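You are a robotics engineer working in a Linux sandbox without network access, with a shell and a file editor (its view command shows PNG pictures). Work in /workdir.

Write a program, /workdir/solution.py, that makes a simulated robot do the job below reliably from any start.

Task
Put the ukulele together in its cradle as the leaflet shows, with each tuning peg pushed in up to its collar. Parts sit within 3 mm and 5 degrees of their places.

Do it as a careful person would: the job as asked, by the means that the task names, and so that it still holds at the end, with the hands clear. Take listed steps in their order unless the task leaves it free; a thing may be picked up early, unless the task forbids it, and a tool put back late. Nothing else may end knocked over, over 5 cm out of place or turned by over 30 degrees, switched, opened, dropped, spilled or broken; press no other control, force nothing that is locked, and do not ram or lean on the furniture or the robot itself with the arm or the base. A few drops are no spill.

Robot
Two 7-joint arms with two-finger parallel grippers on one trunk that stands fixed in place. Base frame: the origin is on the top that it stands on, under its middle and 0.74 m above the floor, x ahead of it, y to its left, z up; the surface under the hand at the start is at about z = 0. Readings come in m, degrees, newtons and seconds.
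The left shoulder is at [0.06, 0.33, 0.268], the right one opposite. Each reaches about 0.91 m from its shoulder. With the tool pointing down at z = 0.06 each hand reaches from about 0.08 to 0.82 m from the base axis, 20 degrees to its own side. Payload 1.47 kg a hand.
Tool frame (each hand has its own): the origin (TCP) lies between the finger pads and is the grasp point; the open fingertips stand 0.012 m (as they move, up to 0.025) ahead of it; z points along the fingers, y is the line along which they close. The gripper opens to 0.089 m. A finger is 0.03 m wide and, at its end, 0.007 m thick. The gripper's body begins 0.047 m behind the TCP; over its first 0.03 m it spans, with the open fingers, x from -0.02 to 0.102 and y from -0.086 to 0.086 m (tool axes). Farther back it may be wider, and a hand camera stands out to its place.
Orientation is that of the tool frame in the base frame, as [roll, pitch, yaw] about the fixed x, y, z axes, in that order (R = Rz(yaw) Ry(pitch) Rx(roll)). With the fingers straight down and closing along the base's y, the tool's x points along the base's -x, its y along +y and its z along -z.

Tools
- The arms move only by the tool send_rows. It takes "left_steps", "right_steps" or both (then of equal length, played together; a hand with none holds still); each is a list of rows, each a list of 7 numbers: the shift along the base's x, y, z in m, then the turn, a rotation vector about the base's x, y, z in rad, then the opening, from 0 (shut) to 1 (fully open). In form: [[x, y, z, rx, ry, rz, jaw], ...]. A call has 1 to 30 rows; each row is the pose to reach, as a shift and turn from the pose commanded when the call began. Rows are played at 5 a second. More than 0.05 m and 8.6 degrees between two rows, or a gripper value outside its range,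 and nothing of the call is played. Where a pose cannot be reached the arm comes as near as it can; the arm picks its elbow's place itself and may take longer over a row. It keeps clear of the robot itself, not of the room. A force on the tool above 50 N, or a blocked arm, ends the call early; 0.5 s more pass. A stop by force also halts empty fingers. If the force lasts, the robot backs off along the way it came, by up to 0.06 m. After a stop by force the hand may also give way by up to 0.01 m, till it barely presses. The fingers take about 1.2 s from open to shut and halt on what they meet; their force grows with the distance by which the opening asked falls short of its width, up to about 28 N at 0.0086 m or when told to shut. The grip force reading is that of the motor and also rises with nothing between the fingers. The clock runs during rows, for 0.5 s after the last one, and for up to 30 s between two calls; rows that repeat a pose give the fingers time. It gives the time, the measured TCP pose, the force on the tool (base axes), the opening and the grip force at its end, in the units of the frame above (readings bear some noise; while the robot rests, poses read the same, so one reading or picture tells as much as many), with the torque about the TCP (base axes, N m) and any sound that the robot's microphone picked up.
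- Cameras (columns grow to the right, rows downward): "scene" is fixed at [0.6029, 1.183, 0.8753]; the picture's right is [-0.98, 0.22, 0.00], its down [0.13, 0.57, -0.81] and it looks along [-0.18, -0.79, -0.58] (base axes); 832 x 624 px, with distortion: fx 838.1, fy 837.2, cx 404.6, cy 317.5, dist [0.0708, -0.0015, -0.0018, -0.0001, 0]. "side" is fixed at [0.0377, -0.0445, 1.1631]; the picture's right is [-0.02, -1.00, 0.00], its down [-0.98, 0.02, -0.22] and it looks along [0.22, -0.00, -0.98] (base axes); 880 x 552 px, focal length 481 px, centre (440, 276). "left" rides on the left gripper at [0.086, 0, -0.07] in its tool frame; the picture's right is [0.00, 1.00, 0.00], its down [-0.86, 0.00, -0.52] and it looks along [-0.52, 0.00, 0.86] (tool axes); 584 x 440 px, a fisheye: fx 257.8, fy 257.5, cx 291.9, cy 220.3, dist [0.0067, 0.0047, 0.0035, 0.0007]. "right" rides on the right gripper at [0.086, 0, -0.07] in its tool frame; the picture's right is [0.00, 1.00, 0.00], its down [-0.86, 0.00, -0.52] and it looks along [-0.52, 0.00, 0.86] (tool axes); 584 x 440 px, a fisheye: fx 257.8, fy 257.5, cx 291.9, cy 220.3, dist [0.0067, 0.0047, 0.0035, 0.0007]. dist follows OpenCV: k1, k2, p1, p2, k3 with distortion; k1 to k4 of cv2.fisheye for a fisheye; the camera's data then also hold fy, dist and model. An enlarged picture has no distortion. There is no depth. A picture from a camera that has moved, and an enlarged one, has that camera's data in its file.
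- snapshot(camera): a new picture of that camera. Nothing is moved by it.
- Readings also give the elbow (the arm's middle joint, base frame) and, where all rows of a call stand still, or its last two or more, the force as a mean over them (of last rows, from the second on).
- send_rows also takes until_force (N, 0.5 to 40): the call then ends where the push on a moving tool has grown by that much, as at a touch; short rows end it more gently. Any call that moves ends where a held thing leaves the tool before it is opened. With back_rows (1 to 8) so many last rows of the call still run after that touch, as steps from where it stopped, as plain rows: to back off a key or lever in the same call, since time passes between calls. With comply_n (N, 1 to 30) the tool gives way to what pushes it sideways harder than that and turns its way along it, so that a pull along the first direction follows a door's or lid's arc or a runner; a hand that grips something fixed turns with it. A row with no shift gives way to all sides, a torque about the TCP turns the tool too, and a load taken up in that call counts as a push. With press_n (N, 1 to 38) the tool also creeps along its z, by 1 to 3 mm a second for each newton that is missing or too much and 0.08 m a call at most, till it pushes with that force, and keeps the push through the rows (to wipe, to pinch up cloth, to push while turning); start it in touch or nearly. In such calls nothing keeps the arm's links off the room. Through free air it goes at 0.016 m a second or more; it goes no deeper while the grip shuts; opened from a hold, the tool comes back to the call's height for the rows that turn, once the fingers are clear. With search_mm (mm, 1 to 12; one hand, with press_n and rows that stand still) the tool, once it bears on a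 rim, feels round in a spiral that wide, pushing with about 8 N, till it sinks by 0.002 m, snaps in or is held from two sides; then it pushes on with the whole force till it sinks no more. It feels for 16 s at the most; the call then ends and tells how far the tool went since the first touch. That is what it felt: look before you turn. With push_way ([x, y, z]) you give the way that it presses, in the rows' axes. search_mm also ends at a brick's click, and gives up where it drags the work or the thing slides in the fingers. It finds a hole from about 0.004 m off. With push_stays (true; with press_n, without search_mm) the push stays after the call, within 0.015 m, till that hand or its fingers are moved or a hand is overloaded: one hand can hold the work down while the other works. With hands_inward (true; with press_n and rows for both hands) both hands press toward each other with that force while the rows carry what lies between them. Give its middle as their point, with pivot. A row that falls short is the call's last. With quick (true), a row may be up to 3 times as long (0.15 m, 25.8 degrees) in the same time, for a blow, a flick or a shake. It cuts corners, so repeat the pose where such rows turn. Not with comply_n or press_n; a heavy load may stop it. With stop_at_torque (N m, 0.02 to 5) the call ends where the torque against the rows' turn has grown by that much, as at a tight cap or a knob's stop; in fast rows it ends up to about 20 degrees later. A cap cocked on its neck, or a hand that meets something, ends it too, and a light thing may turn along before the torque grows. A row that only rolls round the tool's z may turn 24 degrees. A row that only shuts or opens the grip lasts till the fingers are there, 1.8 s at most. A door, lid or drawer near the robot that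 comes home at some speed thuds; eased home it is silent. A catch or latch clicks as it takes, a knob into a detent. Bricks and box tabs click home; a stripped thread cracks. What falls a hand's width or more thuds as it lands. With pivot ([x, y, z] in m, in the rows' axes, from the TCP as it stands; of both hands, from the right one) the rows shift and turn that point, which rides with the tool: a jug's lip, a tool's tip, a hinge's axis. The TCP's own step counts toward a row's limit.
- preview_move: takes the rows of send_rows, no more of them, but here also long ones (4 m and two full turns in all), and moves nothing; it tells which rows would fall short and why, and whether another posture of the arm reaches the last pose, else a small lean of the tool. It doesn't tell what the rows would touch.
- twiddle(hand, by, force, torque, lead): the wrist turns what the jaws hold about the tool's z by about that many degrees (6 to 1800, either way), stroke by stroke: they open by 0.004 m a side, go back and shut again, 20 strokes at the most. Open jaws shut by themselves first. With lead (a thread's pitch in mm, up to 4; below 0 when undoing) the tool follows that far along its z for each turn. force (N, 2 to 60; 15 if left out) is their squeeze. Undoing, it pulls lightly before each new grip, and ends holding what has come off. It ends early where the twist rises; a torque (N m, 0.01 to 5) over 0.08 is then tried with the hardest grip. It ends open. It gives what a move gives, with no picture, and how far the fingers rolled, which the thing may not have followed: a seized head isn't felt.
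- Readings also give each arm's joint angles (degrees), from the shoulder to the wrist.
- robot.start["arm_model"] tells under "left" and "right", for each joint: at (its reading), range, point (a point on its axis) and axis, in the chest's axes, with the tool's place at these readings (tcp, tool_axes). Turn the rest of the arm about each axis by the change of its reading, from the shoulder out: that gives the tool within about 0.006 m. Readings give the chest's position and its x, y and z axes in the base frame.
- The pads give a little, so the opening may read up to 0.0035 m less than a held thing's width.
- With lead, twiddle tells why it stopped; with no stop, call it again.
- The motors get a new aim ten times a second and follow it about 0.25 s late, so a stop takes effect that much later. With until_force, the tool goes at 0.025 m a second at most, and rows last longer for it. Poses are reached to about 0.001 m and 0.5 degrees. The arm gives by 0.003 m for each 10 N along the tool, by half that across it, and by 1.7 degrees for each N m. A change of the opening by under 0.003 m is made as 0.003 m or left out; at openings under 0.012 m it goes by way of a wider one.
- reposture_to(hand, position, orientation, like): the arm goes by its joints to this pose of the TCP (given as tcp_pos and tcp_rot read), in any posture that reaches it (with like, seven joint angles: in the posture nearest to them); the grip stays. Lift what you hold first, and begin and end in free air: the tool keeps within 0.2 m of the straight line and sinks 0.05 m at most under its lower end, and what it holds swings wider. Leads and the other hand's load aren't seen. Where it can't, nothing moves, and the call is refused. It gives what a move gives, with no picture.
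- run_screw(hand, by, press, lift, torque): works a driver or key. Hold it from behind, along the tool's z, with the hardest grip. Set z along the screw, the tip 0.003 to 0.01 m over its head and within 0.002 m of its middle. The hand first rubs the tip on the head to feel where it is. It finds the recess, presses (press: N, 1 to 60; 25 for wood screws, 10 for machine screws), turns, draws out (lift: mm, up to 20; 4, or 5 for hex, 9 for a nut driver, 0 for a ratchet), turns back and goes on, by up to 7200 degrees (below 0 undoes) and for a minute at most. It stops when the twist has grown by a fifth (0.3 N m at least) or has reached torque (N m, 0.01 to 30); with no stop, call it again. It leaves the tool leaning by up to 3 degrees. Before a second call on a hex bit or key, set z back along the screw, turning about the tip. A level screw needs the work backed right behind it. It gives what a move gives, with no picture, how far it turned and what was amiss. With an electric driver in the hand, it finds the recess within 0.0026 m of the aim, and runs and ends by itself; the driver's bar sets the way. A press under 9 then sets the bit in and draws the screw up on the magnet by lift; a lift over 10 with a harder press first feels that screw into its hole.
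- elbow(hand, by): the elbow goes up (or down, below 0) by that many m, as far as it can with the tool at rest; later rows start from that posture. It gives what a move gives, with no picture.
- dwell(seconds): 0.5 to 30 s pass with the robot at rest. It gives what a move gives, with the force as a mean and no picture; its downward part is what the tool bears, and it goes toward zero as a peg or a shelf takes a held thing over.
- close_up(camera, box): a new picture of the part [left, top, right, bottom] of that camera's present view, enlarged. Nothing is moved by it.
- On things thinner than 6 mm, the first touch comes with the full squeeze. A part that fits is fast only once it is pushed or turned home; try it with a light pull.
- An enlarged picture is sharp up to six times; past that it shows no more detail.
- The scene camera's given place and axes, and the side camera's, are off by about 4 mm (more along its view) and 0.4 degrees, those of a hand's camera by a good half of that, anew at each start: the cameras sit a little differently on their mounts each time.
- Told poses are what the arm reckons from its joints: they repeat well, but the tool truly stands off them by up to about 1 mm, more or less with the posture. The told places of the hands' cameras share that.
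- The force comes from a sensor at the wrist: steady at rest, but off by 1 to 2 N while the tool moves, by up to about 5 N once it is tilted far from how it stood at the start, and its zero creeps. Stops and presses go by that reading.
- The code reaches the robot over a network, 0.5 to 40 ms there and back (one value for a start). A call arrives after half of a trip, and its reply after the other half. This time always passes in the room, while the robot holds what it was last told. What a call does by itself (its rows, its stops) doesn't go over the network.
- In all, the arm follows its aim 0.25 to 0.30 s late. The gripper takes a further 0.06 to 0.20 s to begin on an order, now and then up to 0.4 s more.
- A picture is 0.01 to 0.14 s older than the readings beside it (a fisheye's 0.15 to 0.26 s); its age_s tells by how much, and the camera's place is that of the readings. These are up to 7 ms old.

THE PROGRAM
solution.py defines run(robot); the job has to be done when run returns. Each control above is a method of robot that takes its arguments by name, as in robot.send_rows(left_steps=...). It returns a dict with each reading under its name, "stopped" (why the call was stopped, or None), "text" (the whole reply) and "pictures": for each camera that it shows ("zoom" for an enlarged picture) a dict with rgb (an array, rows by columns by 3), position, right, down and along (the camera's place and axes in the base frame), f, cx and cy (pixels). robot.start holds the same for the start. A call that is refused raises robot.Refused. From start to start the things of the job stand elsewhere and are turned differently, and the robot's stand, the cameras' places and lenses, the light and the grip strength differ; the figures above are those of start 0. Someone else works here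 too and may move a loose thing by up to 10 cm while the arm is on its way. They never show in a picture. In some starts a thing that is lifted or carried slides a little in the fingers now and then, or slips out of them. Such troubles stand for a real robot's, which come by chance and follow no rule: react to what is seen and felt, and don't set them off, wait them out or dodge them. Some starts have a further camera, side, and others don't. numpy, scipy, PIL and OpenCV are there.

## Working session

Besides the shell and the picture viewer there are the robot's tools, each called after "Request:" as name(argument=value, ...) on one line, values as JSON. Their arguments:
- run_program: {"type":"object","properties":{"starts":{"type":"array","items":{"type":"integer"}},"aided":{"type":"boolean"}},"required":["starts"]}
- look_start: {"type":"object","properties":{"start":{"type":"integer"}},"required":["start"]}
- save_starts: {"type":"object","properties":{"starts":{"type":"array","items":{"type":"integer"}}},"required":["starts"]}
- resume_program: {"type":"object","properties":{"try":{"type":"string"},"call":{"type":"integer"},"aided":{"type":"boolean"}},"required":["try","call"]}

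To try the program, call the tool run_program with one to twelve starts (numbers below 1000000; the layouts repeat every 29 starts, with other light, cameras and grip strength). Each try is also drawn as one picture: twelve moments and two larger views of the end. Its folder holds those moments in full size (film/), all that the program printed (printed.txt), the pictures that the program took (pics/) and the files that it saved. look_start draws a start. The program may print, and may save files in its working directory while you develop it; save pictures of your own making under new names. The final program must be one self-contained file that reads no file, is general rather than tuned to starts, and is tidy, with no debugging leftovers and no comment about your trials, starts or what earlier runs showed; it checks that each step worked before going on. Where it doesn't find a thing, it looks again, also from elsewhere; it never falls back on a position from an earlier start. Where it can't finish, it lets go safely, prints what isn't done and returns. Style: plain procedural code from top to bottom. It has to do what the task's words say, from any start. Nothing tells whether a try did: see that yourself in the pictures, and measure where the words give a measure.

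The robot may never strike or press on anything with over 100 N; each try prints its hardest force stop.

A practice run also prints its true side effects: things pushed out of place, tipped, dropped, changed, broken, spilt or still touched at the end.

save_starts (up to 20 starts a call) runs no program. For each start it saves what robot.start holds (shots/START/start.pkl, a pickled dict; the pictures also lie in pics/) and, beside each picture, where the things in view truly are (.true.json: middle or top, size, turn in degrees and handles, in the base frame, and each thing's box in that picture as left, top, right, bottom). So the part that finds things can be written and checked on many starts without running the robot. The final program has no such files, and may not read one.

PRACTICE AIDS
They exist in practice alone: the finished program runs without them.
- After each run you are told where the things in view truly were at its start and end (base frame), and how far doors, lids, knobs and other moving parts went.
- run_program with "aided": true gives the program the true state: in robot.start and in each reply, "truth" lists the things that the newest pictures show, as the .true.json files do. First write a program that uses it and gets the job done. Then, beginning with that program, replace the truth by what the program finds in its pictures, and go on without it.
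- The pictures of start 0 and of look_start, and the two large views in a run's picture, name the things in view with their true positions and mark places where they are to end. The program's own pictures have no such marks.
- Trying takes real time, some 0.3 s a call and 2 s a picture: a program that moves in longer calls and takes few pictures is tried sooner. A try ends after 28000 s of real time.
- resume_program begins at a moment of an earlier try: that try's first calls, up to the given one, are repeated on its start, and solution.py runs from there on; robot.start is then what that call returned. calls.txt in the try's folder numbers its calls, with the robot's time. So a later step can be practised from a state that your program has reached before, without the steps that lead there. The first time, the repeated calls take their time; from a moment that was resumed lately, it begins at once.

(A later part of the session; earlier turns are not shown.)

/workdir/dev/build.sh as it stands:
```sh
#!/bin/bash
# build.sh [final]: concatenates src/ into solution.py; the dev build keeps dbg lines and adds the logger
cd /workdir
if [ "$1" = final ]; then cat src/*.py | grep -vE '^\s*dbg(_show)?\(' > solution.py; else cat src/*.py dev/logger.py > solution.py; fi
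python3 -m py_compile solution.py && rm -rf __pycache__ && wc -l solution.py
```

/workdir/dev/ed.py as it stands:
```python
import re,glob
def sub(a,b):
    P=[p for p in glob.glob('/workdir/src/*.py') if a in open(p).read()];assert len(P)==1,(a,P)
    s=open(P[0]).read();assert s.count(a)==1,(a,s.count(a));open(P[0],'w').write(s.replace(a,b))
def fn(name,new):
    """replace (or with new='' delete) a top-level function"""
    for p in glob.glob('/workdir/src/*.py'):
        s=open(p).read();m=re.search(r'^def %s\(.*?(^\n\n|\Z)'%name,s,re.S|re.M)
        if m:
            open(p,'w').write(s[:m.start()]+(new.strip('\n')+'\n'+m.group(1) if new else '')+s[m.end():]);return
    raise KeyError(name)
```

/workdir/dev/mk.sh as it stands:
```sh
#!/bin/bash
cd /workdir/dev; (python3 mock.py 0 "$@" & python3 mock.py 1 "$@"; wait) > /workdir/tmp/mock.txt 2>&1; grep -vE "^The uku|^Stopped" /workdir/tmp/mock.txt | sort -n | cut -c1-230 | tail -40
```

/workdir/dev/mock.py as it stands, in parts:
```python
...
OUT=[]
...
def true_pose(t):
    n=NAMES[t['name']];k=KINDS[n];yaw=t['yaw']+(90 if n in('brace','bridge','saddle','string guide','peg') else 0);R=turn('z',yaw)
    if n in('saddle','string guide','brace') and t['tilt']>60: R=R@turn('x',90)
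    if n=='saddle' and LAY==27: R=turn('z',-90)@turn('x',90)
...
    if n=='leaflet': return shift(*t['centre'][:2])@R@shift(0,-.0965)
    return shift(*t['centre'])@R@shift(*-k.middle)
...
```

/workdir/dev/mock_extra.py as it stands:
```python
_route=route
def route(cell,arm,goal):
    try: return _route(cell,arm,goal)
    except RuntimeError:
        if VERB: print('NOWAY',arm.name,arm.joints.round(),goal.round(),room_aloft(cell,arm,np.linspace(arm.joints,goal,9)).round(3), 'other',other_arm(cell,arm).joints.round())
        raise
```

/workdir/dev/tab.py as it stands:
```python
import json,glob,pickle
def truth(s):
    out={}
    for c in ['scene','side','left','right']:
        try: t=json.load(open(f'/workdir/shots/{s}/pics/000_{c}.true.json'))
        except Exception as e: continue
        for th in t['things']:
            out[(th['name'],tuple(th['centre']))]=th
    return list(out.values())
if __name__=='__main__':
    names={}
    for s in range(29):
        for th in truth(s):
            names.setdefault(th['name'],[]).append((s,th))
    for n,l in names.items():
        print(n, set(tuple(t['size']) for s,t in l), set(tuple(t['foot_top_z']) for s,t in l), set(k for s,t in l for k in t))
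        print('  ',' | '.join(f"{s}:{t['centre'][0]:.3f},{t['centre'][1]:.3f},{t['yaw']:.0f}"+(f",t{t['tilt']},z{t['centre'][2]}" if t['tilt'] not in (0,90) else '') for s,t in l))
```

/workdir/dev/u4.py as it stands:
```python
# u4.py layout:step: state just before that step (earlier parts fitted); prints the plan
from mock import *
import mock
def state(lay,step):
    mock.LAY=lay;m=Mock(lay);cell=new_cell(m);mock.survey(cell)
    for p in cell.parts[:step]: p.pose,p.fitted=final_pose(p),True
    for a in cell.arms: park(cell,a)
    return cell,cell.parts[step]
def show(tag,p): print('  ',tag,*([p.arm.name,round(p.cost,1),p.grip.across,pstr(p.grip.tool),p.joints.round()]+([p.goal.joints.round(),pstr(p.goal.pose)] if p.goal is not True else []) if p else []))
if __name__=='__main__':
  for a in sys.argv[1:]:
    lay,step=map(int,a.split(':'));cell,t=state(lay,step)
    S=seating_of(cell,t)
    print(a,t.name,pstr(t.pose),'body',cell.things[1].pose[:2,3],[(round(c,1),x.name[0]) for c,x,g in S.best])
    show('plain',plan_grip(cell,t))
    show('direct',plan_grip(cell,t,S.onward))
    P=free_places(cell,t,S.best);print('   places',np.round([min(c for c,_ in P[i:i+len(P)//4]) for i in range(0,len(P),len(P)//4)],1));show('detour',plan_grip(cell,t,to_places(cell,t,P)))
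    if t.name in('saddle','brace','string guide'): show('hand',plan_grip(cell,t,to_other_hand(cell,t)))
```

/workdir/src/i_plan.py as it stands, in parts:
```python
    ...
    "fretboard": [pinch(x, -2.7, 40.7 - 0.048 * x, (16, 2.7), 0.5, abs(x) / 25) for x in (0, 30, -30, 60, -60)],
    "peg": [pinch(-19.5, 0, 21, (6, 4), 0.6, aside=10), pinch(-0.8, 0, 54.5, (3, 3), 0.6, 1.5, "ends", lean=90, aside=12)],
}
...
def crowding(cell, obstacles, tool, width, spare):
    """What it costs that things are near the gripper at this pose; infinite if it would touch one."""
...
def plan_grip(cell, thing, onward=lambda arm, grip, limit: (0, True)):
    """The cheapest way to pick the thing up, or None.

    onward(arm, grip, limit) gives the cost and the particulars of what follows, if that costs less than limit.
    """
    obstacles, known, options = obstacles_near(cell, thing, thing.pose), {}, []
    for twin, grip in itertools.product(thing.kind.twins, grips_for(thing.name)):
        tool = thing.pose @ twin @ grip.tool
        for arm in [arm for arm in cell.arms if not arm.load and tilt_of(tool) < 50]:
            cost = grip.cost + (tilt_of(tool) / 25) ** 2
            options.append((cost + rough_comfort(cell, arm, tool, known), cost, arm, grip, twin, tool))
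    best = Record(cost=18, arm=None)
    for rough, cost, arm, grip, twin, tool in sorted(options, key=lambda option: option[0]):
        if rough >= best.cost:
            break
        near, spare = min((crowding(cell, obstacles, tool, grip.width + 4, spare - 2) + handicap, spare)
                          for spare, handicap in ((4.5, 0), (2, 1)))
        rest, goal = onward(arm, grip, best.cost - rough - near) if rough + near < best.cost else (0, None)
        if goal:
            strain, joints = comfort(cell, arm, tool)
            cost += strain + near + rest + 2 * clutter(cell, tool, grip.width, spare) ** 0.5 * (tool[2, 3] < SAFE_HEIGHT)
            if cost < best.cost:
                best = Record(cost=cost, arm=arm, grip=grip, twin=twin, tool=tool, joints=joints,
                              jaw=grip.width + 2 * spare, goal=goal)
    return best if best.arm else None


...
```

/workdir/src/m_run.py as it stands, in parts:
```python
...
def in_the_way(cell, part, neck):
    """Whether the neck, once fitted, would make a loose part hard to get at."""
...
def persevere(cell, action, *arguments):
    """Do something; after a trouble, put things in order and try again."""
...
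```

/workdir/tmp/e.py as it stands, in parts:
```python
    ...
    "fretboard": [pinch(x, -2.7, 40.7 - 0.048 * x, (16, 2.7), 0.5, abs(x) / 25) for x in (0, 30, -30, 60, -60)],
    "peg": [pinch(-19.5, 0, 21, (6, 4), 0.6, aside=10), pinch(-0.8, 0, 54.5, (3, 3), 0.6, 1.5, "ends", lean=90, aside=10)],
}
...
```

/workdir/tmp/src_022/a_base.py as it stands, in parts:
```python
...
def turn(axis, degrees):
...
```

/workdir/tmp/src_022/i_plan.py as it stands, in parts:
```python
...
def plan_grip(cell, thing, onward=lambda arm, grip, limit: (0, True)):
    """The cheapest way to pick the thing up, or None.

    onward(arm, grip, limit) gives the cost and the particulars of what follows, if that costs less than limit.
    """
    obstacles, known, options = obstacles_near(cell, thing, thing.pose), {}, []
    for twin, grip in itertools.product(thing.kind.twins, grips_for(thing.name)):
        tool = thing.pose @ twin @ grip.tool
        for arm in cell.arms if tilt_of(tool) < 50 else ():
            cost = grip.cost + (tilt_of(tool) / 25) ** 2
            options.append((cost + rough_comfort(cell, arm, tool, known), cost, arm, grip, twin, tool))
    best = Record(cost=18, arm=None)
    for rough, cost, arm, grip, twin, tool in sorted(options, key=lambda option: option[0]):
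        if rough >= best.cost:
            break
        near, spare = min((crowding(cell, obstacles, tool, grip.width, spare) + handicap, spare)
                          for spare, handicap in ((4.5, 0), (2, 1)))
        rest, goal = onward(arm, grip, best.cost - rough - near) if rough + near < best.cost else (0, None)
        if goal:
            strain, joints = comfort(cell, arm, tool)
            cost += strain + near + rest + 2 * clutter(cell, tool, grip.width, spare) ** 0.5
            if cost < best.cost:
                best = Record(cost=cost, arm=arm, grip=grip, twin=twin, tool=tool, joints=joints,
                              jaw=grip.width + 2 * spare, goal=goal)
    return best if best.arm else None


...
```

View /workdir/tmp/a.png

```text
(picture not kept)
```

```bash
cd /workdir/dev; python3 - <<'E'
from ed import *
sub('''crowding(cell, obstacles, tool, grip.width, spare) + handicap''','''crowding(cell, obstacles, tool, grip.width + 4, spare - 2) + handicap''')
sub('''0.6, 1.5, "ends", lean=90, aside=10)],''','''0.6, 1.5, "ends", lean=90, aside=12)],''')
s=open('mock.py').read()
s=s.replace("    if n=='leaflet': return","""    if n=='peg' and .0135<t['centre'][2]<.0195:
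        b=[x for x in truth(LAY) if x['name']=='ukulele body'][0]['centre'];R=R@turn('x',40*np.sign(t['centre'][1]-b[1]+.54))
    if n=='leaflet': return""")
open('mock.py','w').write(s)
E
cat > u5.py <<'E'
# u5.py layout:step [-v]: mock run from that step on
from u4 import *
for a in [a for a in sys.argv[1:] if ':' in a]:
    lay,step=map(int,a.split(':'));cell,t=state(lay,step);OUT.clear();t0=time.time()
    try:
        for p in cell.parts[step:]: persevere(cell,install,p)
    except RuntimeError as e: print('FAIL',e)
    print(a,f'{time.time()-t0:.0f}s',' '.join(k for k,_ in itertools.groupby(OUT))[:500],flush=True)
E
(python3 u5.py 8:8 9:8 > ../tmp/o1.txt 2>&1 & python3 u5.py 27:8 -v > ../tmp/o2.txt 2>&1; wait); cat ../tmp/o1.txt; grep -E "^plan|stance|NOWAY|TROUBLE" ../tmp/o2.txt | cut -c1-190 | tail -12
```

```text
8:8 76s peg:r11 /l8 peg:r13 /l8 peg:r8 /l7 peg:l*e8 peg:l5 /r7
9:8 55s peg:l4 /r6 peg:r*e12 peg:l5 /r8 /r5 peg:r6 peg:r5
stance left 0.3 [15.0, 0.0, 16.21][180.0, 0.0, 180.0] [73.0, 22.0, -1.0, 104.0, 0.0, 54.0, 72.0]
stance right 5.21 [25.98, -14.04, 7.79][-120.0, 16.0, 0.0] [30.0, 7.0, -44.0, 143.0, 59.0, 80.0, -44.0]
plan peg right True 6.48 0.25 21 30.0 [-24.5, 0.0, 20.93][180.0, 0.0, 180.0] [-27.0, -23.0, 18.0, 175.0, 15.0, 27.0, 156.0]
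plan peg right True 6.08 0.25 21 30.0 [-24.5, 0.0, 20.93][180.0, 0.0, 180.0] [-27.0, -23.0, 18.0, 175.0, 15.0, 27.0, 156.0]
stance left 3.74 [14.4, -4.2, 15.05][-163.47, -14.41, 85.78] [70.0, 6.0, 0.0, 133.0, -25.0, 23.0, 0.0]
stance right 1.11 [15.0, 0.0, 16.21][180.0, 0.0, -0.0] [9.0, -7.0, 17.0, 141.0, 3.0, 46.0, 24.0]
stance left 2.21 [14.4, -4.2, 15.05][-163.47, -14.41, 85.78] [70.0, 6.0, 0.0, 133.0, -25.0, 23.0, 0.0]
plan peg right True 5.79 0.0 21 30.0 [-19.5, 0.0, 20.93][180.0, 0.0, 180.0] [-45.0, -6.0, 36.0, 159.0, 8.0, 26.0, 164.0]
plan peg right True 5.39 0.0 21 30.0 [-19.5, 0.0, 20.93][180.0, 0.0, 180.0] [-45.0, -6.0, 36.0, 159.0, 8.0, 26.0, 164.0]
stance left 3.67 [14.88, -8.11, 13.5][161.68, 28.73, -99.04] [105.0, 13.0, -31.0, 136.0, 19.0, -1.0, 144.0]
stance right 1.12 [15.0, 0.0, 16.21][180.0, 0.0, -0.0] [19.0, -10.0, 1.0, 145.0, 0.0, 46.0, 20.0]
stance left 2.5 [15.0, -8.11, 14.04][-150.0, 0.0, -0.0] [21.0, 16.0, 48.0, 133.0, 1.0, 8.0, -116.0]
```

```bash
cd /workdir/dev; python3 - <<'E'
from ed import *
fn('assemble','''def install_missing(cell, parts):
    for part in [part for part in parts if not part.fitted]:
        for later in cell.parts[2:] if part.name == "neck" else ():
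            if in_the_way(cell, later, part):
                persevere(cell, put_aside, later)
        persevere(cell, install, part)


def assemble(cell):
    """The leaflet's steps in two stages, the body and then the neck; each ends with a look at its small parts."""
    persevere(cell, survey)
    on_body, on_neck = cell.parts[3:6], [cell.parts[6], *cell.parts[8:]]
    for stage, groups in (cell.parts[:6], [on_body]), (cell.parts, [on_body, on_neck]):
        install_missing(cell, stage)
        for group in groups:
            persevere(cell, review, group)
        install_missing(cell, stage)
''')
E
cd ..; dev/build.sh; cp -r src tmp/src_023; cd dev; nohup ./mk.sh > ../tmp/mk_out.txt 2>&1 &
```

```text
2145 solution.py
```

Request:
run_program(starts=[116,117,118,120,124,125,128,129,131,143])

```text
start 116: the program ran to its end; ended at 2129 s after 1304 calls; force stops 1, the hardest at 62 N; side effects: none; picture: runs/023_start116/film.png
truly, at the start (base frame, m): spruce brace middle [0.685, -0.192, 0.008], turned -144.0 degrees; ukulele neck middle [0.475, -0.097, 0.03], turned -90.0 degrees; spruce soundboard middle [0.273, 0.451, 0.022], turned 96.0 degrees; rosette ring middle [0.187, -0.296, 0.006], turned 147.0 degrees; ukulele bridge middle [0.288, -0.179, 0.005], turned -45.0 degrees; fretboard middle [0.48, 0.209, 0.017], turned -90.0 degrees; white saddle middle [0.095, 0.086, 0.008], turned -119.0 degrees; black string guide middle [0.126, -0.068, 0.008], turned 131.0 degrees; tuning peg middle [0.317, -0.348, 0.011], turned -85.0 degrees; tuning peg middle [0.394, -0.332, 0.02], turned -90.0 degrees; tuning peg middle [0.314, -0.389, 0.02], turned -87.0 degrees; tuning peg middle [0.394, -0.388, 0.02], turned -90.0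 degrees; leaflet middle [0.617, 0.118, 0.133], turned -90.0 degrees; ukulele body middle [0.32, 0.18, 0.034], turned -90.0 degrees
truly, at the end (base frame, m): spruce brace middle [0.319, 0.202, 0.052], turned -90.0 degrees; ukulele neck middle [0.32, -0.075, 0.044], turned -90.0 degrees; spruce soundboard middle [0.32, 0.182, 0.062], turned -90.0 degrees; rosette ring middle [0.32, 0.138, 0.061], turned 160.0 degrees; ukulele bridge middle [0.32, 0.234, 0.068], turned -90.0 degrees; fretboard middle [0.32, -0.009, 0.066], turned -90.0 degrees; white saddle middle [0.32, 0.234, 0.074], turned 90.0 degrees; black string guide middle [0.32, -0.114, 0.065], turned -90.0 degrees; tuning peg middle [0.292, -0.2, 0.048], turned -90.0 degrees; tuning peg middle [0.349, -0.155, 0.048], turned 91.0 degrees; tuning peg middle [0.292, -0.155, 0.048], turned -90.0 degrees; tuning peg middle [0.349, -0.199, 0.048], turned 91.0 degrees
The ukulele is assembled.

start 117: the program ran to its end; ended at 1400 s after 654 calls; force stops 0; side effects: none; picture: runs/023_start117/film.png
truly, at the start (base frame, m): spruce brace middle [0.12, -0.221, 0.008], turned -90.0 degrees; ukulele neck middle [0.425, -0.147, 0.03], turned -90.0 degrees; spruce soundboard middle [0.327, 0.442, 0.02], turned -2.0 degrees; rosette ring middle [0.287, -0.27, 0.006], turned -9.0 degrees; ukulele bridge middle [0.429, -0.336, 0.005], turned -97.0 degrees; fretboard middle [0.43, 0.159, 0.017], turned -90.0 degrees; white saddle middle [0.149, 0.121, 0.002], turned -71.0 degrees; black string guide middle [0.161, -0.364, 0.008], turned -43.0 degrees; tuning peg middle [0.266, -0.382, 0.02], turned -87.0 degrees; tuning peg middle [0.344, -0.382, 0.02], turned -90.0 degrees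; tuning peg middle [0.264, -0.438, 0.02], turned -90.0 degrees; tuning peg middle [0.344, -0.438, 0.02], turned -90.0 degrees; leaflet middle [0.601, -0.002, 0.133], turned -94.0 degrees; ukulele body middle [0.27, 0.13, 0.034], turned -90.0 degrees
truly, at the end (base frame, m): spruce brace middle [0.27, 0.151, 0.052], turned -90.0 degrees; ukulele neck middle [0.27, -0.127, 0.044], turned -90.0 degrees; spruce soundboard middle [0.27, 0.131, 0.062], turned -90.0 degrees; rosette ring middle [0.269, 0.086, 0.061], turned 109.0 degrees; ukulele bridge middle [0.271, 0.183, 0.068], turned -90.0 degrees; fretboard middle [0.43, 0.159, 0.017], turned -90.0 degrees; white saddle middle [0.27, 0.184, 0.074], turned 90.0 degrees; black string guide middle [0.165, -0.36, 0.008], turned -32.0 degrees; tuning peg middle [0.266, -0.382, 0.02], turned -87.0 degrees; tuning peg middle [0.344, -0.382, 0.02], turned -90.0 degrees; tuning peg middle [0.264, -0.438, 0.02], turned -90.0 degrees; tuning peg middle [0.344, -0.438, 0.02], turned -90.0 degrees
solution.py:1660: UserWarning: Gimbal lock detected. Setting third angle to zero since it is not possible to uniquely determine all angles.
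  plan = choose_grip(cell, thing, seating, aside)
Stopped, because the right arm did not arrive: stopped in row 2 (right hand): the arm was blocked (forearm on something outside); the commanded pose is now the measured one. Not fitted: string guide, fretboard, peg, peg, peg, peg
The arms could not be parked, because the right arm did not arrive: stopped in row 1 (right hand): the arm was blocked (forearm on something outside); the commanded pose is now the measured one.

start 118: the program ran to its end; ended at 1961 s after 1162 calls; force stops 0; side effects: none; picture: runs/023_start118/film.png
truly, at the start (base frame, m): spruce brace middle [0.138, 0.059, 0.008], turned -173.0 degrees; ukulele neck middle [0.475, -0.097, 0.03], turned -90.0 degrees; spruce soundboard middle [0.369, 0.477, 0.022], turned 123.0 degrees; rosette ring middle [0.344, -0.238, 0.006], turned 64.0 degrees; ukulele bridge middle [0.176, -0.231, 0.005], turned -136.0 degrees; fretboard middle [0.48, 0.209, 0.017], turned -90.0 degrees; white saddle middle [0.346, -0.022, 0.016], turned 89.0 degrees; black string guide middle [0.153, 0.177, 0.008], turned 1.0 degrees; tuning peg middle [0.314, -0.332, 0.02], turned -90.0 degrees; tuning peg middle [0.394, -0.332, 0.02], turned -90.0 degrees; tuning peg middle [0.314, -0.388, 0.02], turned -90.0 degrees; tuning peg middle [0.386, -0.374, 0.015], turned -89.0 degrees; leaflet middle [0.66, -0.032, 0.133], turned -89.0 degrees; ukulele body middle [0.32, 0.18, 0.034], turned -90.0 degrees
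truly, at the end (base frame, m): spruce brace middle [0.32, 0.202, 0.052], turned -89.0 degrees; ukulele neck middle [0.321, -0.076, 0.044], turned -90.0 degrees; spruce soundboard middle [0.32, 0.181, 0.062], turned -89.0 degrees; rosette ring middle [0.321, 0.137, 0.061], turned 162.0 degrees; ukulele bridge middle [0.32, 0.233, 0.068], turned -89.0 degrees; fretboard middle [0.321, -0.01, 0.066], turned -90.0 degrees; white saddle middle [0.32, 0.233, 0.074], turned 91.0 degrees; black string guide middle [0.32, -0.115, 0.065], turned 90.0 degrees; tuning peg middle [0.291, -0.201, 0.048], turned -90.0 degrees; tuning peg middle [0.349, -0.201, 0.048], turned 90.0 degrees; tuning peg middle [0.291, -0.156, 0.048], turned -90.0 degrees; tuning peg middle [0.349, -0.156, 0.048], turned 90.0 degrees
The ukulele is assembled.

start 120: the program ran to its end; ended at 2025 s after 1175 calls; force stops 2, the hardest at 98 N; side effects: none; picture: runs/023_start120/film.png
truly, at the start (base frame, m): spruce brace middle [0.33, -0.467, 0.008], turned 104.0 degrees; ukulele neck middle [0.475, -0.097, 0.03], turned -90.0 degrees; spruce soundboard middle [0.406, 0.456, 0.022], turned -12.0 degrees; rosette ring middle [0.26, -0.173, 0.006], turned -168.0 degrees; ukulele bridge middle [0.133, 0.093, 0.005], turned 141.0 degrees; fretboard middle [0.48, 0.209, 0.017], turned -90.0 degrees; white saddle middle [0.06, -0.216, 0.008], turned -144.0 degrees; black string guide middle [0.124, -0.112, 0.008], turned -35.0 degrees; tuning peg middle [0.314, -0.332, 0.02], turned -90.0 degrees; tuning peg middle [0.394, -0.332, 0.02], turned -90.0 degrees; tuning peg middle [0.314, -0.388, 0.02], turned -90.0 degrees; tuning peg middle [0.394, -0.388, 0.02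], turned -90.0 degrees; leaflet middle [0.635, 0.081, 0.133], turned -87.0 degrees; ukulele body middle [0.32, 0.18, 0.034], turned -90.0 degrees
truly, at the end (base frame, m): spruce brace middle [0.319, 0.201, 0.052], turned 91.0 degrees; ukulele neck middle [0.32, -0.076, 0.044], turned -90.0 degrees; spruce soundboard middle [0.319, 0.182, 0.062], turned -90.0 degrees; rosette ring middle [0.319, 0.137, 0.061], turned -112.0 degrees; ukulele bridge middle [0.319, 0.233, 0.068], turned 90.0 degrees; fretboard middle [0.32, -0.01, 0.066], turned -90.0 degrees; white saddle middle [0.32, 0.233, 0.074], turned 90.0 degrees; black string guide middle [0.323, -0.115, 0.065], turned 90.0 degrees; tuning peg middle [0.291, -0.156, 0.048], turned -90.0 degrees; tuning peg middle [0.349, -0.201, 0.048], turned 91.0 degrees; tuning peg middle [0.291, -0.201, 0.048], turned -90.0 degrees; tuning peg middle [0.349, -0.156, 0.048], turned 90.0 degrees
The ukulele is assembled.

start 124: the program ran to its end; ended at 1899 s after 1093 calls; force stops 1, the hardest at 130 N; side effects: none; picture: runs/023_start124/film.png
truly, at the start (base frame, m): spruce brace middle [0.228, -0.271, 0.008], turned -90.0 degrees; ukulele neck middle [0.425, -0.147, 0.03], turned -90.0 degrees; spruce soundboard middle [0.274, 0.448, 0.02], turned 116.0 degrees; rosette ring middle [0.072, -0.181, 0.006], turned 130.0 degrees; ukulele bridge middle [0.325, -0.206, 0.005], turned 98.0 degrees; fretboard middle [0.428, 0.151, 0.017], turned -89.0 degrees; white saddle middle [0.218, -0.135, 0.008], turned 126.0 degrees; black string guide middle [0.263, -0.031, 0.016], turned -162.0 degrees; tuning peg middle [0.264, -0.382, 0.02], turned -90.0 degrees; tuning peg middle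 [0.344, -0.382, 0.02], turned -90.0 degrees; tuning peg middle [0.264, -0.438, 0.02], turned -90.0 degrees; tuning peg middle [0.338, -0.426, 0.015], turned -90.0 degrees; leaflet middle [0.607, 0.073, 0.133], turned -88.0 degrees; ukulele body middle [0.27, 0.13, 0.034], turned -90.0 degrees
truly, at the end (base frame, m): spruce brace middle [0.27, 0.152, 0.052], turned -90.0 degrees; ukulele neck middle [0.27, -0.125, 0.044], turned -90.0 degrees; spruce soundboard middle [0.27, 0.132, 0.062], turned -89.0 degrees; rosette ring middle [0.27, 0.087, 0.061], turned -62.0 degrees; ukulele bridge middle [0.269, 0.184, 0.068], turned 91.0 degrees; fretboard middle [0.284, -0.059, 0.07], turned -95.0 degrees; white saddle middle [0.269, 0.184, 0.074], turned -89.0 degrees; black string guide middle [0.271, -0.164, 0.065], turned -90.0 degrees; tuning peg middle [0.241, -0.25, 0.048], turned -90.0 degrees; tuning peg middle [0.298, -0.205, 0.048], turned 90.0 degrees; tuning peg middle [0.241, -0.205, 0.048], turned -90.0 degrees; tuning peg middle [0.298, -0.25, 0.048], turned 90.0 degrees
The ukulele is assembled.

start 125: the program ran to its end; ended at 956 s after 586 calls; force stops 0; side effects: none; picture: runs/023_start125/film.png
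truly, at the start (base frame, m): spruce brace middle [0.178, -0.196, 0.008], turned -46.0 degrees; ukulele neck middle [0.475, -0.097, 0.03], turned -90.0 degrees; spruce soundboard middle [0.408, 0.475, 0.022], turned 82.0 degrees; rosette ring middle [0.474, -0.423, 0.006], turned 9.0 degrees; ukulele bridge middle [0.589, -0.279, 0.005], turned -83.0 degrees; fretboard middle [0.484, 0.202, 0.017], turned -91.0 degrees; white saddle middle [0.197, 0.15, 0.008], turned 80.0 degrees; black string guide middle [0.359, 0.018, 0.014], turned -87.0 degrees; tuning peg middle [0.314, -0.332, 0.02], turned -90.0 degrees; tuning peg middle [0.385, -0.346, 0.015], turned -91.0 degrees; tuning peg middle [0.314, -0.388, 0.02], turned -90.0 degrees; tuning peg middle [0.394, -0.388, 0.02], turned -90.0 degrees; leaflet middle [0.644, 0.076, 0.133], turned -96.0 degrees; ukulele body middle [0.32, 0.18, 0.034], turned -90.0 degrees
truly, at the end (base frame, m): spruce brace middle [0.32, 0.2, 0.052], turned -90.0 degrees; ukulele neck middle [0.319, -0.077, 0.044], turned -90.0 degrees; spruce soundboard middle [0.32, 0.181, 0.062], turned -90.0 degrees; rosette ring middle [0.32, 0.137, 0.061], turned -138.0 degrees; ukulele bridge middle [0.32, 0.233, 0.068], turned -90.0 degrees; fretboard middle [0.484, 0.202, 0.017], turned -91.0 degrees; white saddle middle [0.32, 0.233, 0.074], turned 89.0 degrees; black string guide middle [0.359, 0.018, 0.014], turned -87.0 degrees; tuning peg middle [0.314, -0.332, 0.02], turned -90.0 degrees; tuning peg middle [0.385, -0.346, 0.015], turned -91.0 degrees; tuning peg middle [0.314, -0.388, 0.02], turned -90.0 degrees; tuning peg middle [0.394, -0.388, 0.02], turned -90.0 degrees
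solution.py:1660: UserWarning: Gimbal lock detected. Setting third angle to zero since it is not possible to uniquely determine all angles.
  plan = choose_grip(cell, thing, seating, aside)
Stopped, because no arm can look there. Not fitted: string guide, fretboard, peg, peg, peg, peg

start 128: the program ran to its end; ended at 2038 s after 1229 calls; force stops 1, the hardest at 52 N; side effects: none; picture: runs/023_start128/film.png
truly, at the start (base frame, m): spruce brace middle [0.368, -0.16, 0.008], turned 144.0 degrees; ukulele neck middle [0.475, -0.097, 0.03], turned -90.0 degrees; spruce soundboard middle [0.274, 0.488, 0.021], turned 70.0 degrees; rosette ring middle [0.629, -0.32, 0.006], turned -101.0 degrees; ukulele bridge middle [0.524, 0.148, 0.005], turned -1.0 degrees; fretboard middle [0.478, 0.209, 0.017], turned -90.0 degrees; white saddle middle [0.198, -0.002, 0.008], turned 114.0 degrees; black string guide middle [0.535, -0.228, 0.008], turned -15.0 degrees; tuning peg middle [0.314, -0.332, 0.02], turned -90.0 degrees; tuning peg middle [0.394, -0.332, 0.02], turned -90.0 degrees; tuning peg middle [0.314, -0.388, 0.02], turned -90.0 degrees; tuning peg middle [0.394, -0.388, 0.02], turned -90.0 degrees; ukulele body middle [0.32, 0.18, 0.034], turned -90.0 degrees; leaflet middle [0.653, 0.034, 0.133], turned -89.0 degrees
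truly, at the end (base frame, m): spruce brace middle [0.32, 0.202, 0.052], turned 90.0 degrees; ukulele neck middle [0.32, -0.075, 0.044], turned -90.0 degrees; spruce soundboard middle [0.32, 0.182, 0.062], turned -90.0 degrees; rosette ring middle [0.32, 0.137, 0.061], turned 82.0 degrees; ukulele bridge middle [0.32, 0.234, 0.068], turned 90.0 degrees; fretboard middle [0.32, -0.009, 0.066], turned -90.0 degrees; white saddle middle [0.32, 0.234, 0.074], turned 90.0 degrees; black string guide middle [0.286, -0.175, 0.003], turned -12.0 degrees; tuning peg middle [0.349, -0.199, 0.048], turned 90.0 degrees; tuning peg middle [0.291, -0.155, 0.048], turned -90.0 degrees; tuning peg middle [0.349, -0.154, 0.048], turned 90.0 degrees; tuning peg middle [0.291, -0.2, 0.048], turned -90.0 degrees
The ukulele is assembled.

start 129: the program ran to its end; ended at 2293 s after 1410 calls; force stops 0; side effects: none; picture: runs/023_start129/film.png
truly, at the start (base frame, m): spruce brace middle [0.226, -0.133, 0.008], turned -108.0 degrees; ukulele neck middle [0.475, -0.097, 0.03], turned -90.0 degrees; spruce soundboard middle [0.339, 0.519, 0.018], turned 24.0 degrees; rosette ring middle [0.324, -0.22, 0.006], turned 122.0 degrees; ukulele bridge middle [0.029, -0.101, 0.005], turned -120.0 degrees; fretboard middle [0.48, 0.209, 0.017], turned -90.0 degrees; white saddle middle [0.103, 0.085, 0.008], turned -95.0 degrees; black string guide middle [0.392, -0.077, 0.008], turned -45.0 degrees; tuning peg middle [0.314, -0.332, 0.02], turned -90.0 degrees; tuning peg middle [0.391, -0.352, 0.011], turned -90.0 degrees; tuning peg middle [0.314, -0.388, 0.02], turned -90.0 degrees; tuning peg middle [0.394, -0.388, 0.02], turned -90.0 degrees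; ukulele body middle [0.32, 0.18, 0.034], turned -90.0 degrees; leaflet middle [0.654, -0.048, 0.133], turned -90.0 degrees
truly, at the end (base frame, m): spruce brace middle [0.32, 0.201, 0.052], turned -90.0 degrees; ukulele neck middle [0.319, -0.076, 0.044], turned -90.0 degrees; spruce soundboard middle [0.32, 0.181, 0.062], turned -90.0 degrees; rosette ring middle [0.32, 0.136, 0.061], turned -161.0 degrees; ukulele bridge middle [0.32, 0.233, 0.068], turned -90.0 degrees; fretboard middle [0.319, -0.01, 0.066], turned -90.0 degrees; white saddle middle [0.32, 0.233, 0.074], turned 90.0 degrees; black string guide middle [0.318, -0.115, 0.065], turned -89.0 degrees; tuning peg middle [0.348, -0.156, 0.048], turned 90.0 degrees; tuning peg middle [0.291, -0.156, 0.048], turned -90.0 degrees; tuning peg middle [0.291, -0.201, 0.048], turned -90.0 degrees; tuning peg middle [0.348, -0.201, 0.048], turned 90.0 degrees
Stopped, because the peg is not where it was seen. Not fitted: peg

start 131: the program ran to its end; ended at 1037 s after 519 calls; force stops 0; side effects: none; picture: runs/023_start131/film.png
truly, at the start (base frame, m): spruce brace middle [0.203, -0.204, 0.008], turned 90.0 degrees; ukulele neck middle [0.475, -0.097, 0.03], turned -90.0 degrees; spruce soundboard middle [0.34, 0.499, 0.019], turned 173.0 degrees; rosette ring middle [0.168, -0.33, 0.006], turned -94.0 degrees; ukulele bridge middle [0.156, 0.089, 0.005], turned 158.0 degrees; fretboard middle [0.482, 0.205, 0.017], turned -91.0 degrees; white saddle middle [0.383, -0.059, 0.008], turned -168.0 degrees; black string guide middle [0.343, -0.123, 0.008], turned 113.0 degrees; tuning peg middle [0.314, -0.332, 0.02], turned -90.0 degrees; tuning peg middle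 [0.394, -0.332, 0.02], turned -90.0 degrees; tuning peg middle [0.314, -0.388, 0.02], turned -90.0 degrees; tuning peg middle [0.385, -0.366, 0.011], turned -89.0 degrees; leaflet middle [0.637, 0.071, 0.133], turned -91.0 degrees; ukulele body middle [0.32, 0.18, 0.034], turned -90.0 degrees
truly, at the end (base frame, m): spruce brace middle [0.32, 0.2, 0.052], turned 90.0 degrees; ukulele neck middle [0.32, -0.077, 0.044], turned -90.0 degrees; spruce soundboard middle [0.32, 0.181, 0.062], turned -90.0 degrees; rosette ring middle [0.32, 0.136, 0.061], turned -178.0 degrees; ukulele bridge middle [0.32, 0.233, 0.068], turned 90.0 degrees; fretboard middle [0.482, 0.205, 0.017], turned -91.0 degrees; white saddle middle [0.53, -0.141, 0.002], turned 38.0 degrees; black string guide middle [0.163, -0.119, 0.008], turned -150.0 degrees; tuning peg middle [0.314, -0.332, 0.02], turned -90.0 degrees; tuning peg middle [0.394, -0.332, 0.02], turned -90.0 degrees; tuning peg middle [0.314, -0.388, 0.02], turned -90.0 degrees; tuning peg middle [0.385, -0.366, 0.011], turned -89.0 degrees
Stopped, because there is no grip on the saddle. Not fitted: saddle, string guide, fretboard, peg, peg, peg, peg

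start 143: the program ran to its end; ended at 1118 s after 490 calls; force stops 0; side effects: none; picture: runs/023_start143/film.png
truly, at the start (base frame, m): spruce brace middle [0.024, -0.16, 0.008], turned -173.0 degrees; ukulele neck middle [0.475, -0.097, 0.03], turned -90.0 degrees; spruce soundboard middle [0.375, 0.475, 0.022], turned 73.0 degrees; rosette ring middle [0.353, -0.23, 0.006], turned -1.0 degrees; ukulele bridge middle [0.406, -0.037, 0.005], turned 12.0 degrees; fretboard middle [0.48, 0.209, 0.017], turned -90.0 degrees; white saddle middle [0.367, 0.012, 0.002], turned 166.0 degrees; black string guide middle [0.153, 0.019, 0.008], turned -23.0 degrees; tuning peg middle [0.321, -0.346, 0.012], turned -92.0 degrees; tuning peg middle [0.394, -0.332, 0.02], turned -90.0 degrees; tuning peg middle [0.314, -0.388, 0.02], turned -90.0 degrees; tuning peg middle [0.394, -0.388, 0.02], turned -90.0 degrees; leaflet middle [0.62, 0.049, 0.133], turned -90.0 degrees; ukulele body middle [0.32, 0.18, 0.034], turned -90.0 degrees
truly, at the end (base frame, m): ukulele neck middle [0.319, -0.076, 0.044], turned -90.0 degrees; spruce soundboard middle [0.32, 0.18, 0.062], turned -90.0 degrees; rosette ring middle [0.32, 0.135, 0.061], turned 120.0 degrees; ukulele bridge middle [0.321, 0.232, 0.068], turned 90.0 degrees; fretboard middle [0.48, 0.209, 0.017], turned -90.0 degrees; white saddle middle [0.368, 0.017, 0.002], turned 178.0 degrees; black string guide middle [0.153, 0.019, 0.008], turned -23.0 degrees; tuning peg middle [0.321, -0.346, 0.012], turned -92.0 degrees; tuning peg middle [0.394, -0.332, 0.02], turned -90.0 degrees; tuning peg middle [0.314, -0.388, 0.02], turned -90.0 degrees; tuning peg middle [0.394, -0.388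, 0.02], turned -90.0 degrees
solution.py:1660: UserWarning: Gimbal lock detected. Setting third angle to zero since it is not possible to uniquely determine all angles.
  plan = choose_grip(cell, thing, seating, aside)
Stopped, because there is no grip on the saddle. Not fitted: saddle, string guide, fretboard, peg, peg, peg, peg
```

```bash
cd /workdir; cat dev/tr.sh; for s in 116 117 118 120 124 125 128 129 131 143; do echo "== $s"; grep -h TROUBLE runs/023_start$s/dbg.txt | sed 's/install\///; s/fetch\///; s/the commanded pose is now the measured one//' | cut -c1-230 | uniq -f1 | head -12; done
```

```text
#!/bin/bash
# tr.sh run [starts]: results and troubles
r=$(printf %03d $1); shift
for d in $(if [ $# = 0 ]; then ls -dv /workdir/runs/${r}_start*; else for s in "$@"; do echo /workdir/runs/${r}_start$s; done; fi); do
echo "== ${d##*start} $(tail -1 $d/dbg.txt)"
grep -E "TROUBLE|RESULT|Error" $d/dbg.txt | sed -E 's/(RESULT [a-z ]+ [-0-9.]+) .*/\1/; s/install\///; s/\/balk//; s/TROUBLE (the )?/! /; s/RESULT //' | awk '{k=$0; sub(/^\[[0-9]+\] /,"",k); if(k==p){n++} else {if(NR>1) printf "%s; ", (n>1?" x" n:""); printf "%s", substr($0,1,140); n=1; p=k}} END{print (n>1?" x" n:"")}'
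done
== 116
[587] TROUBLE the peg is not at its seat @ sight_seat/miss
[617] TROUBLE the peg is not where it was seen @ pick_up/inspect/locate/miss
[826] TROUBLE the peg is not home @ install
[1109] TROUBLE the peg is not at its seat @ sight_seat/miss
[1139] TROUBLE the peg is not where it was seen @ pick_up/inspect/locate/miss
[1205] TROUBLE there is no grip on the peg @ pick_up
[1218] TROUBLE the peg is not where it was seen @ pick_up/inspect/locate/miss
[1254] TROUBLE the left arm was stopped on its way @ bring_to_seat/step_aside/travel/fly/swing
== 117
[318] TROUBLE the bridge is not where it was seen @ pick_up/inspect/locate/miss
[438] TROUBLE there is no grip on the saddle @ pick_up
[459] TROUBLE the fingers missed the saddle @ pick_up/grasp/close_on
[627] TROUBLE the right arm did not arrive: None @ pick_up/grasp/move/balk
[629] TROUBLE the right arm cannot rise @ stand_clear/set_down/travel/fly/balk
[638] TROUBLE the right arm did not arrive: stopped in row 1 (right hand): the arm was blocked;  @ stand_clear/set_down/travel/move/balk
[642] TROUBLE the right arm did not arrive: stopped in row 1 (right hand): the arm was blocked (forearm on something outside);  @ stand_clear/set_down/travel/move/balk
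[646] TROUBLE the right arm did not arrive: stopped in row 2 (right hand): the arm was blocked (forearm on something outside);  @ stand_clear/set_down/travel/move/balk
== 118
[1104] TROUBLE the rosette does not go in @ lower_in
== 120
[343] TROUBLE the right arm did not arrive: None @ pick_up/inspect/step_aside/travel/fly/swing/swing/swing/swing/move/balk
[352] TROUBLE the right arm was stopped on its way @ pick_up/inspect/step_aside/travel/fly/swing/swing/swing
[427] TROUBLE no arm can look there @ vantage
[438] TROUBLE the rosette is not at its seat @ sight_seat/miss
[691] TROUBLE the peg is not at its seat @ sight_seat/miss
[721] TROUBLE the peg is not where it was seen @ pick_up/inspect/locate/miss
== 124
[311] TROUBLE the rosette slipped out of the fingers @ lower_in/glide/send/take_readings
[1035] TROUBLE no arm can look there @ vantage
== 125
[388] TROUBLE the saddle is not home @ install
[466] TROUBLE the string guide is not where it was seen @ pick_up/inspect/locate/miss
[584] TROUBLE no arm can look there @ pick_up/vantage
== 128
[504] TROUBLE there is no grip on the peg @ pick_up
[858] TROUBLE the peg is not at its seat @ sight_seat/miss
[904] TROUBLE the peg cannot be made out at its seat @ bring_to_seat/sight_seat
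[1056] TROUBLE no arm can look there @ vantage
[1096] TROUBLE the peg is not home @ install
[1127] TROUBLE the peg cannot be made out at its seat @ bring_to_seat/sight_seat
[1158] TROUBLE the left arm was stopped on its way @ bring_to_seat/step_aside/travel/fly/swing
[1160] TROUBLE the left arm did not arrive: None @ stand_clear/set_down/travel/move/balk
== 129
[380] TROUBLE the saddle is not home @ install
[637] TROUBLE the peg is not at its seat @ sight_seat/miss
[825] TROUBLE the peg is not home @ install
[1099] TROUBLE the peg is not at its seat @ sight_seat/miss
[1129] TROUBLE the peg is not where it was seen @ pick_up/inspect/locate/miss
[1251] TROUBLE the peg is nowhere to be seen @ find_again
[1316] TROUBLE the peg is not where it was seen @ pick_up/inspect/locate/miss
== 131
[167] TROUBLE the neck slipped out of the fingers @ bring_to_seat/step_aside/travel/fly/swing/take_readings
[252] TROUBLE the soundboard slipped out of the fingers @ pick_up/grasp/move/glide/send/take_readings
[438] TROUBLE the saddle slipped out of the fingers @ bring_to_seat/step_aside/travel/fly/swing/take_readings
[461] TROUBLE there is no grip on the saddle @ pick_up
== 143
[320] TROUBLE the bridge slipped out of the fingers @ bring_to_seat/move/glide/send/take_readings
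[417] TROUBLE the fingers missed the saddle @ pick_up/grasp/close_on
[430] TROUBLE there is no grip on the saddle @ pick_up
```

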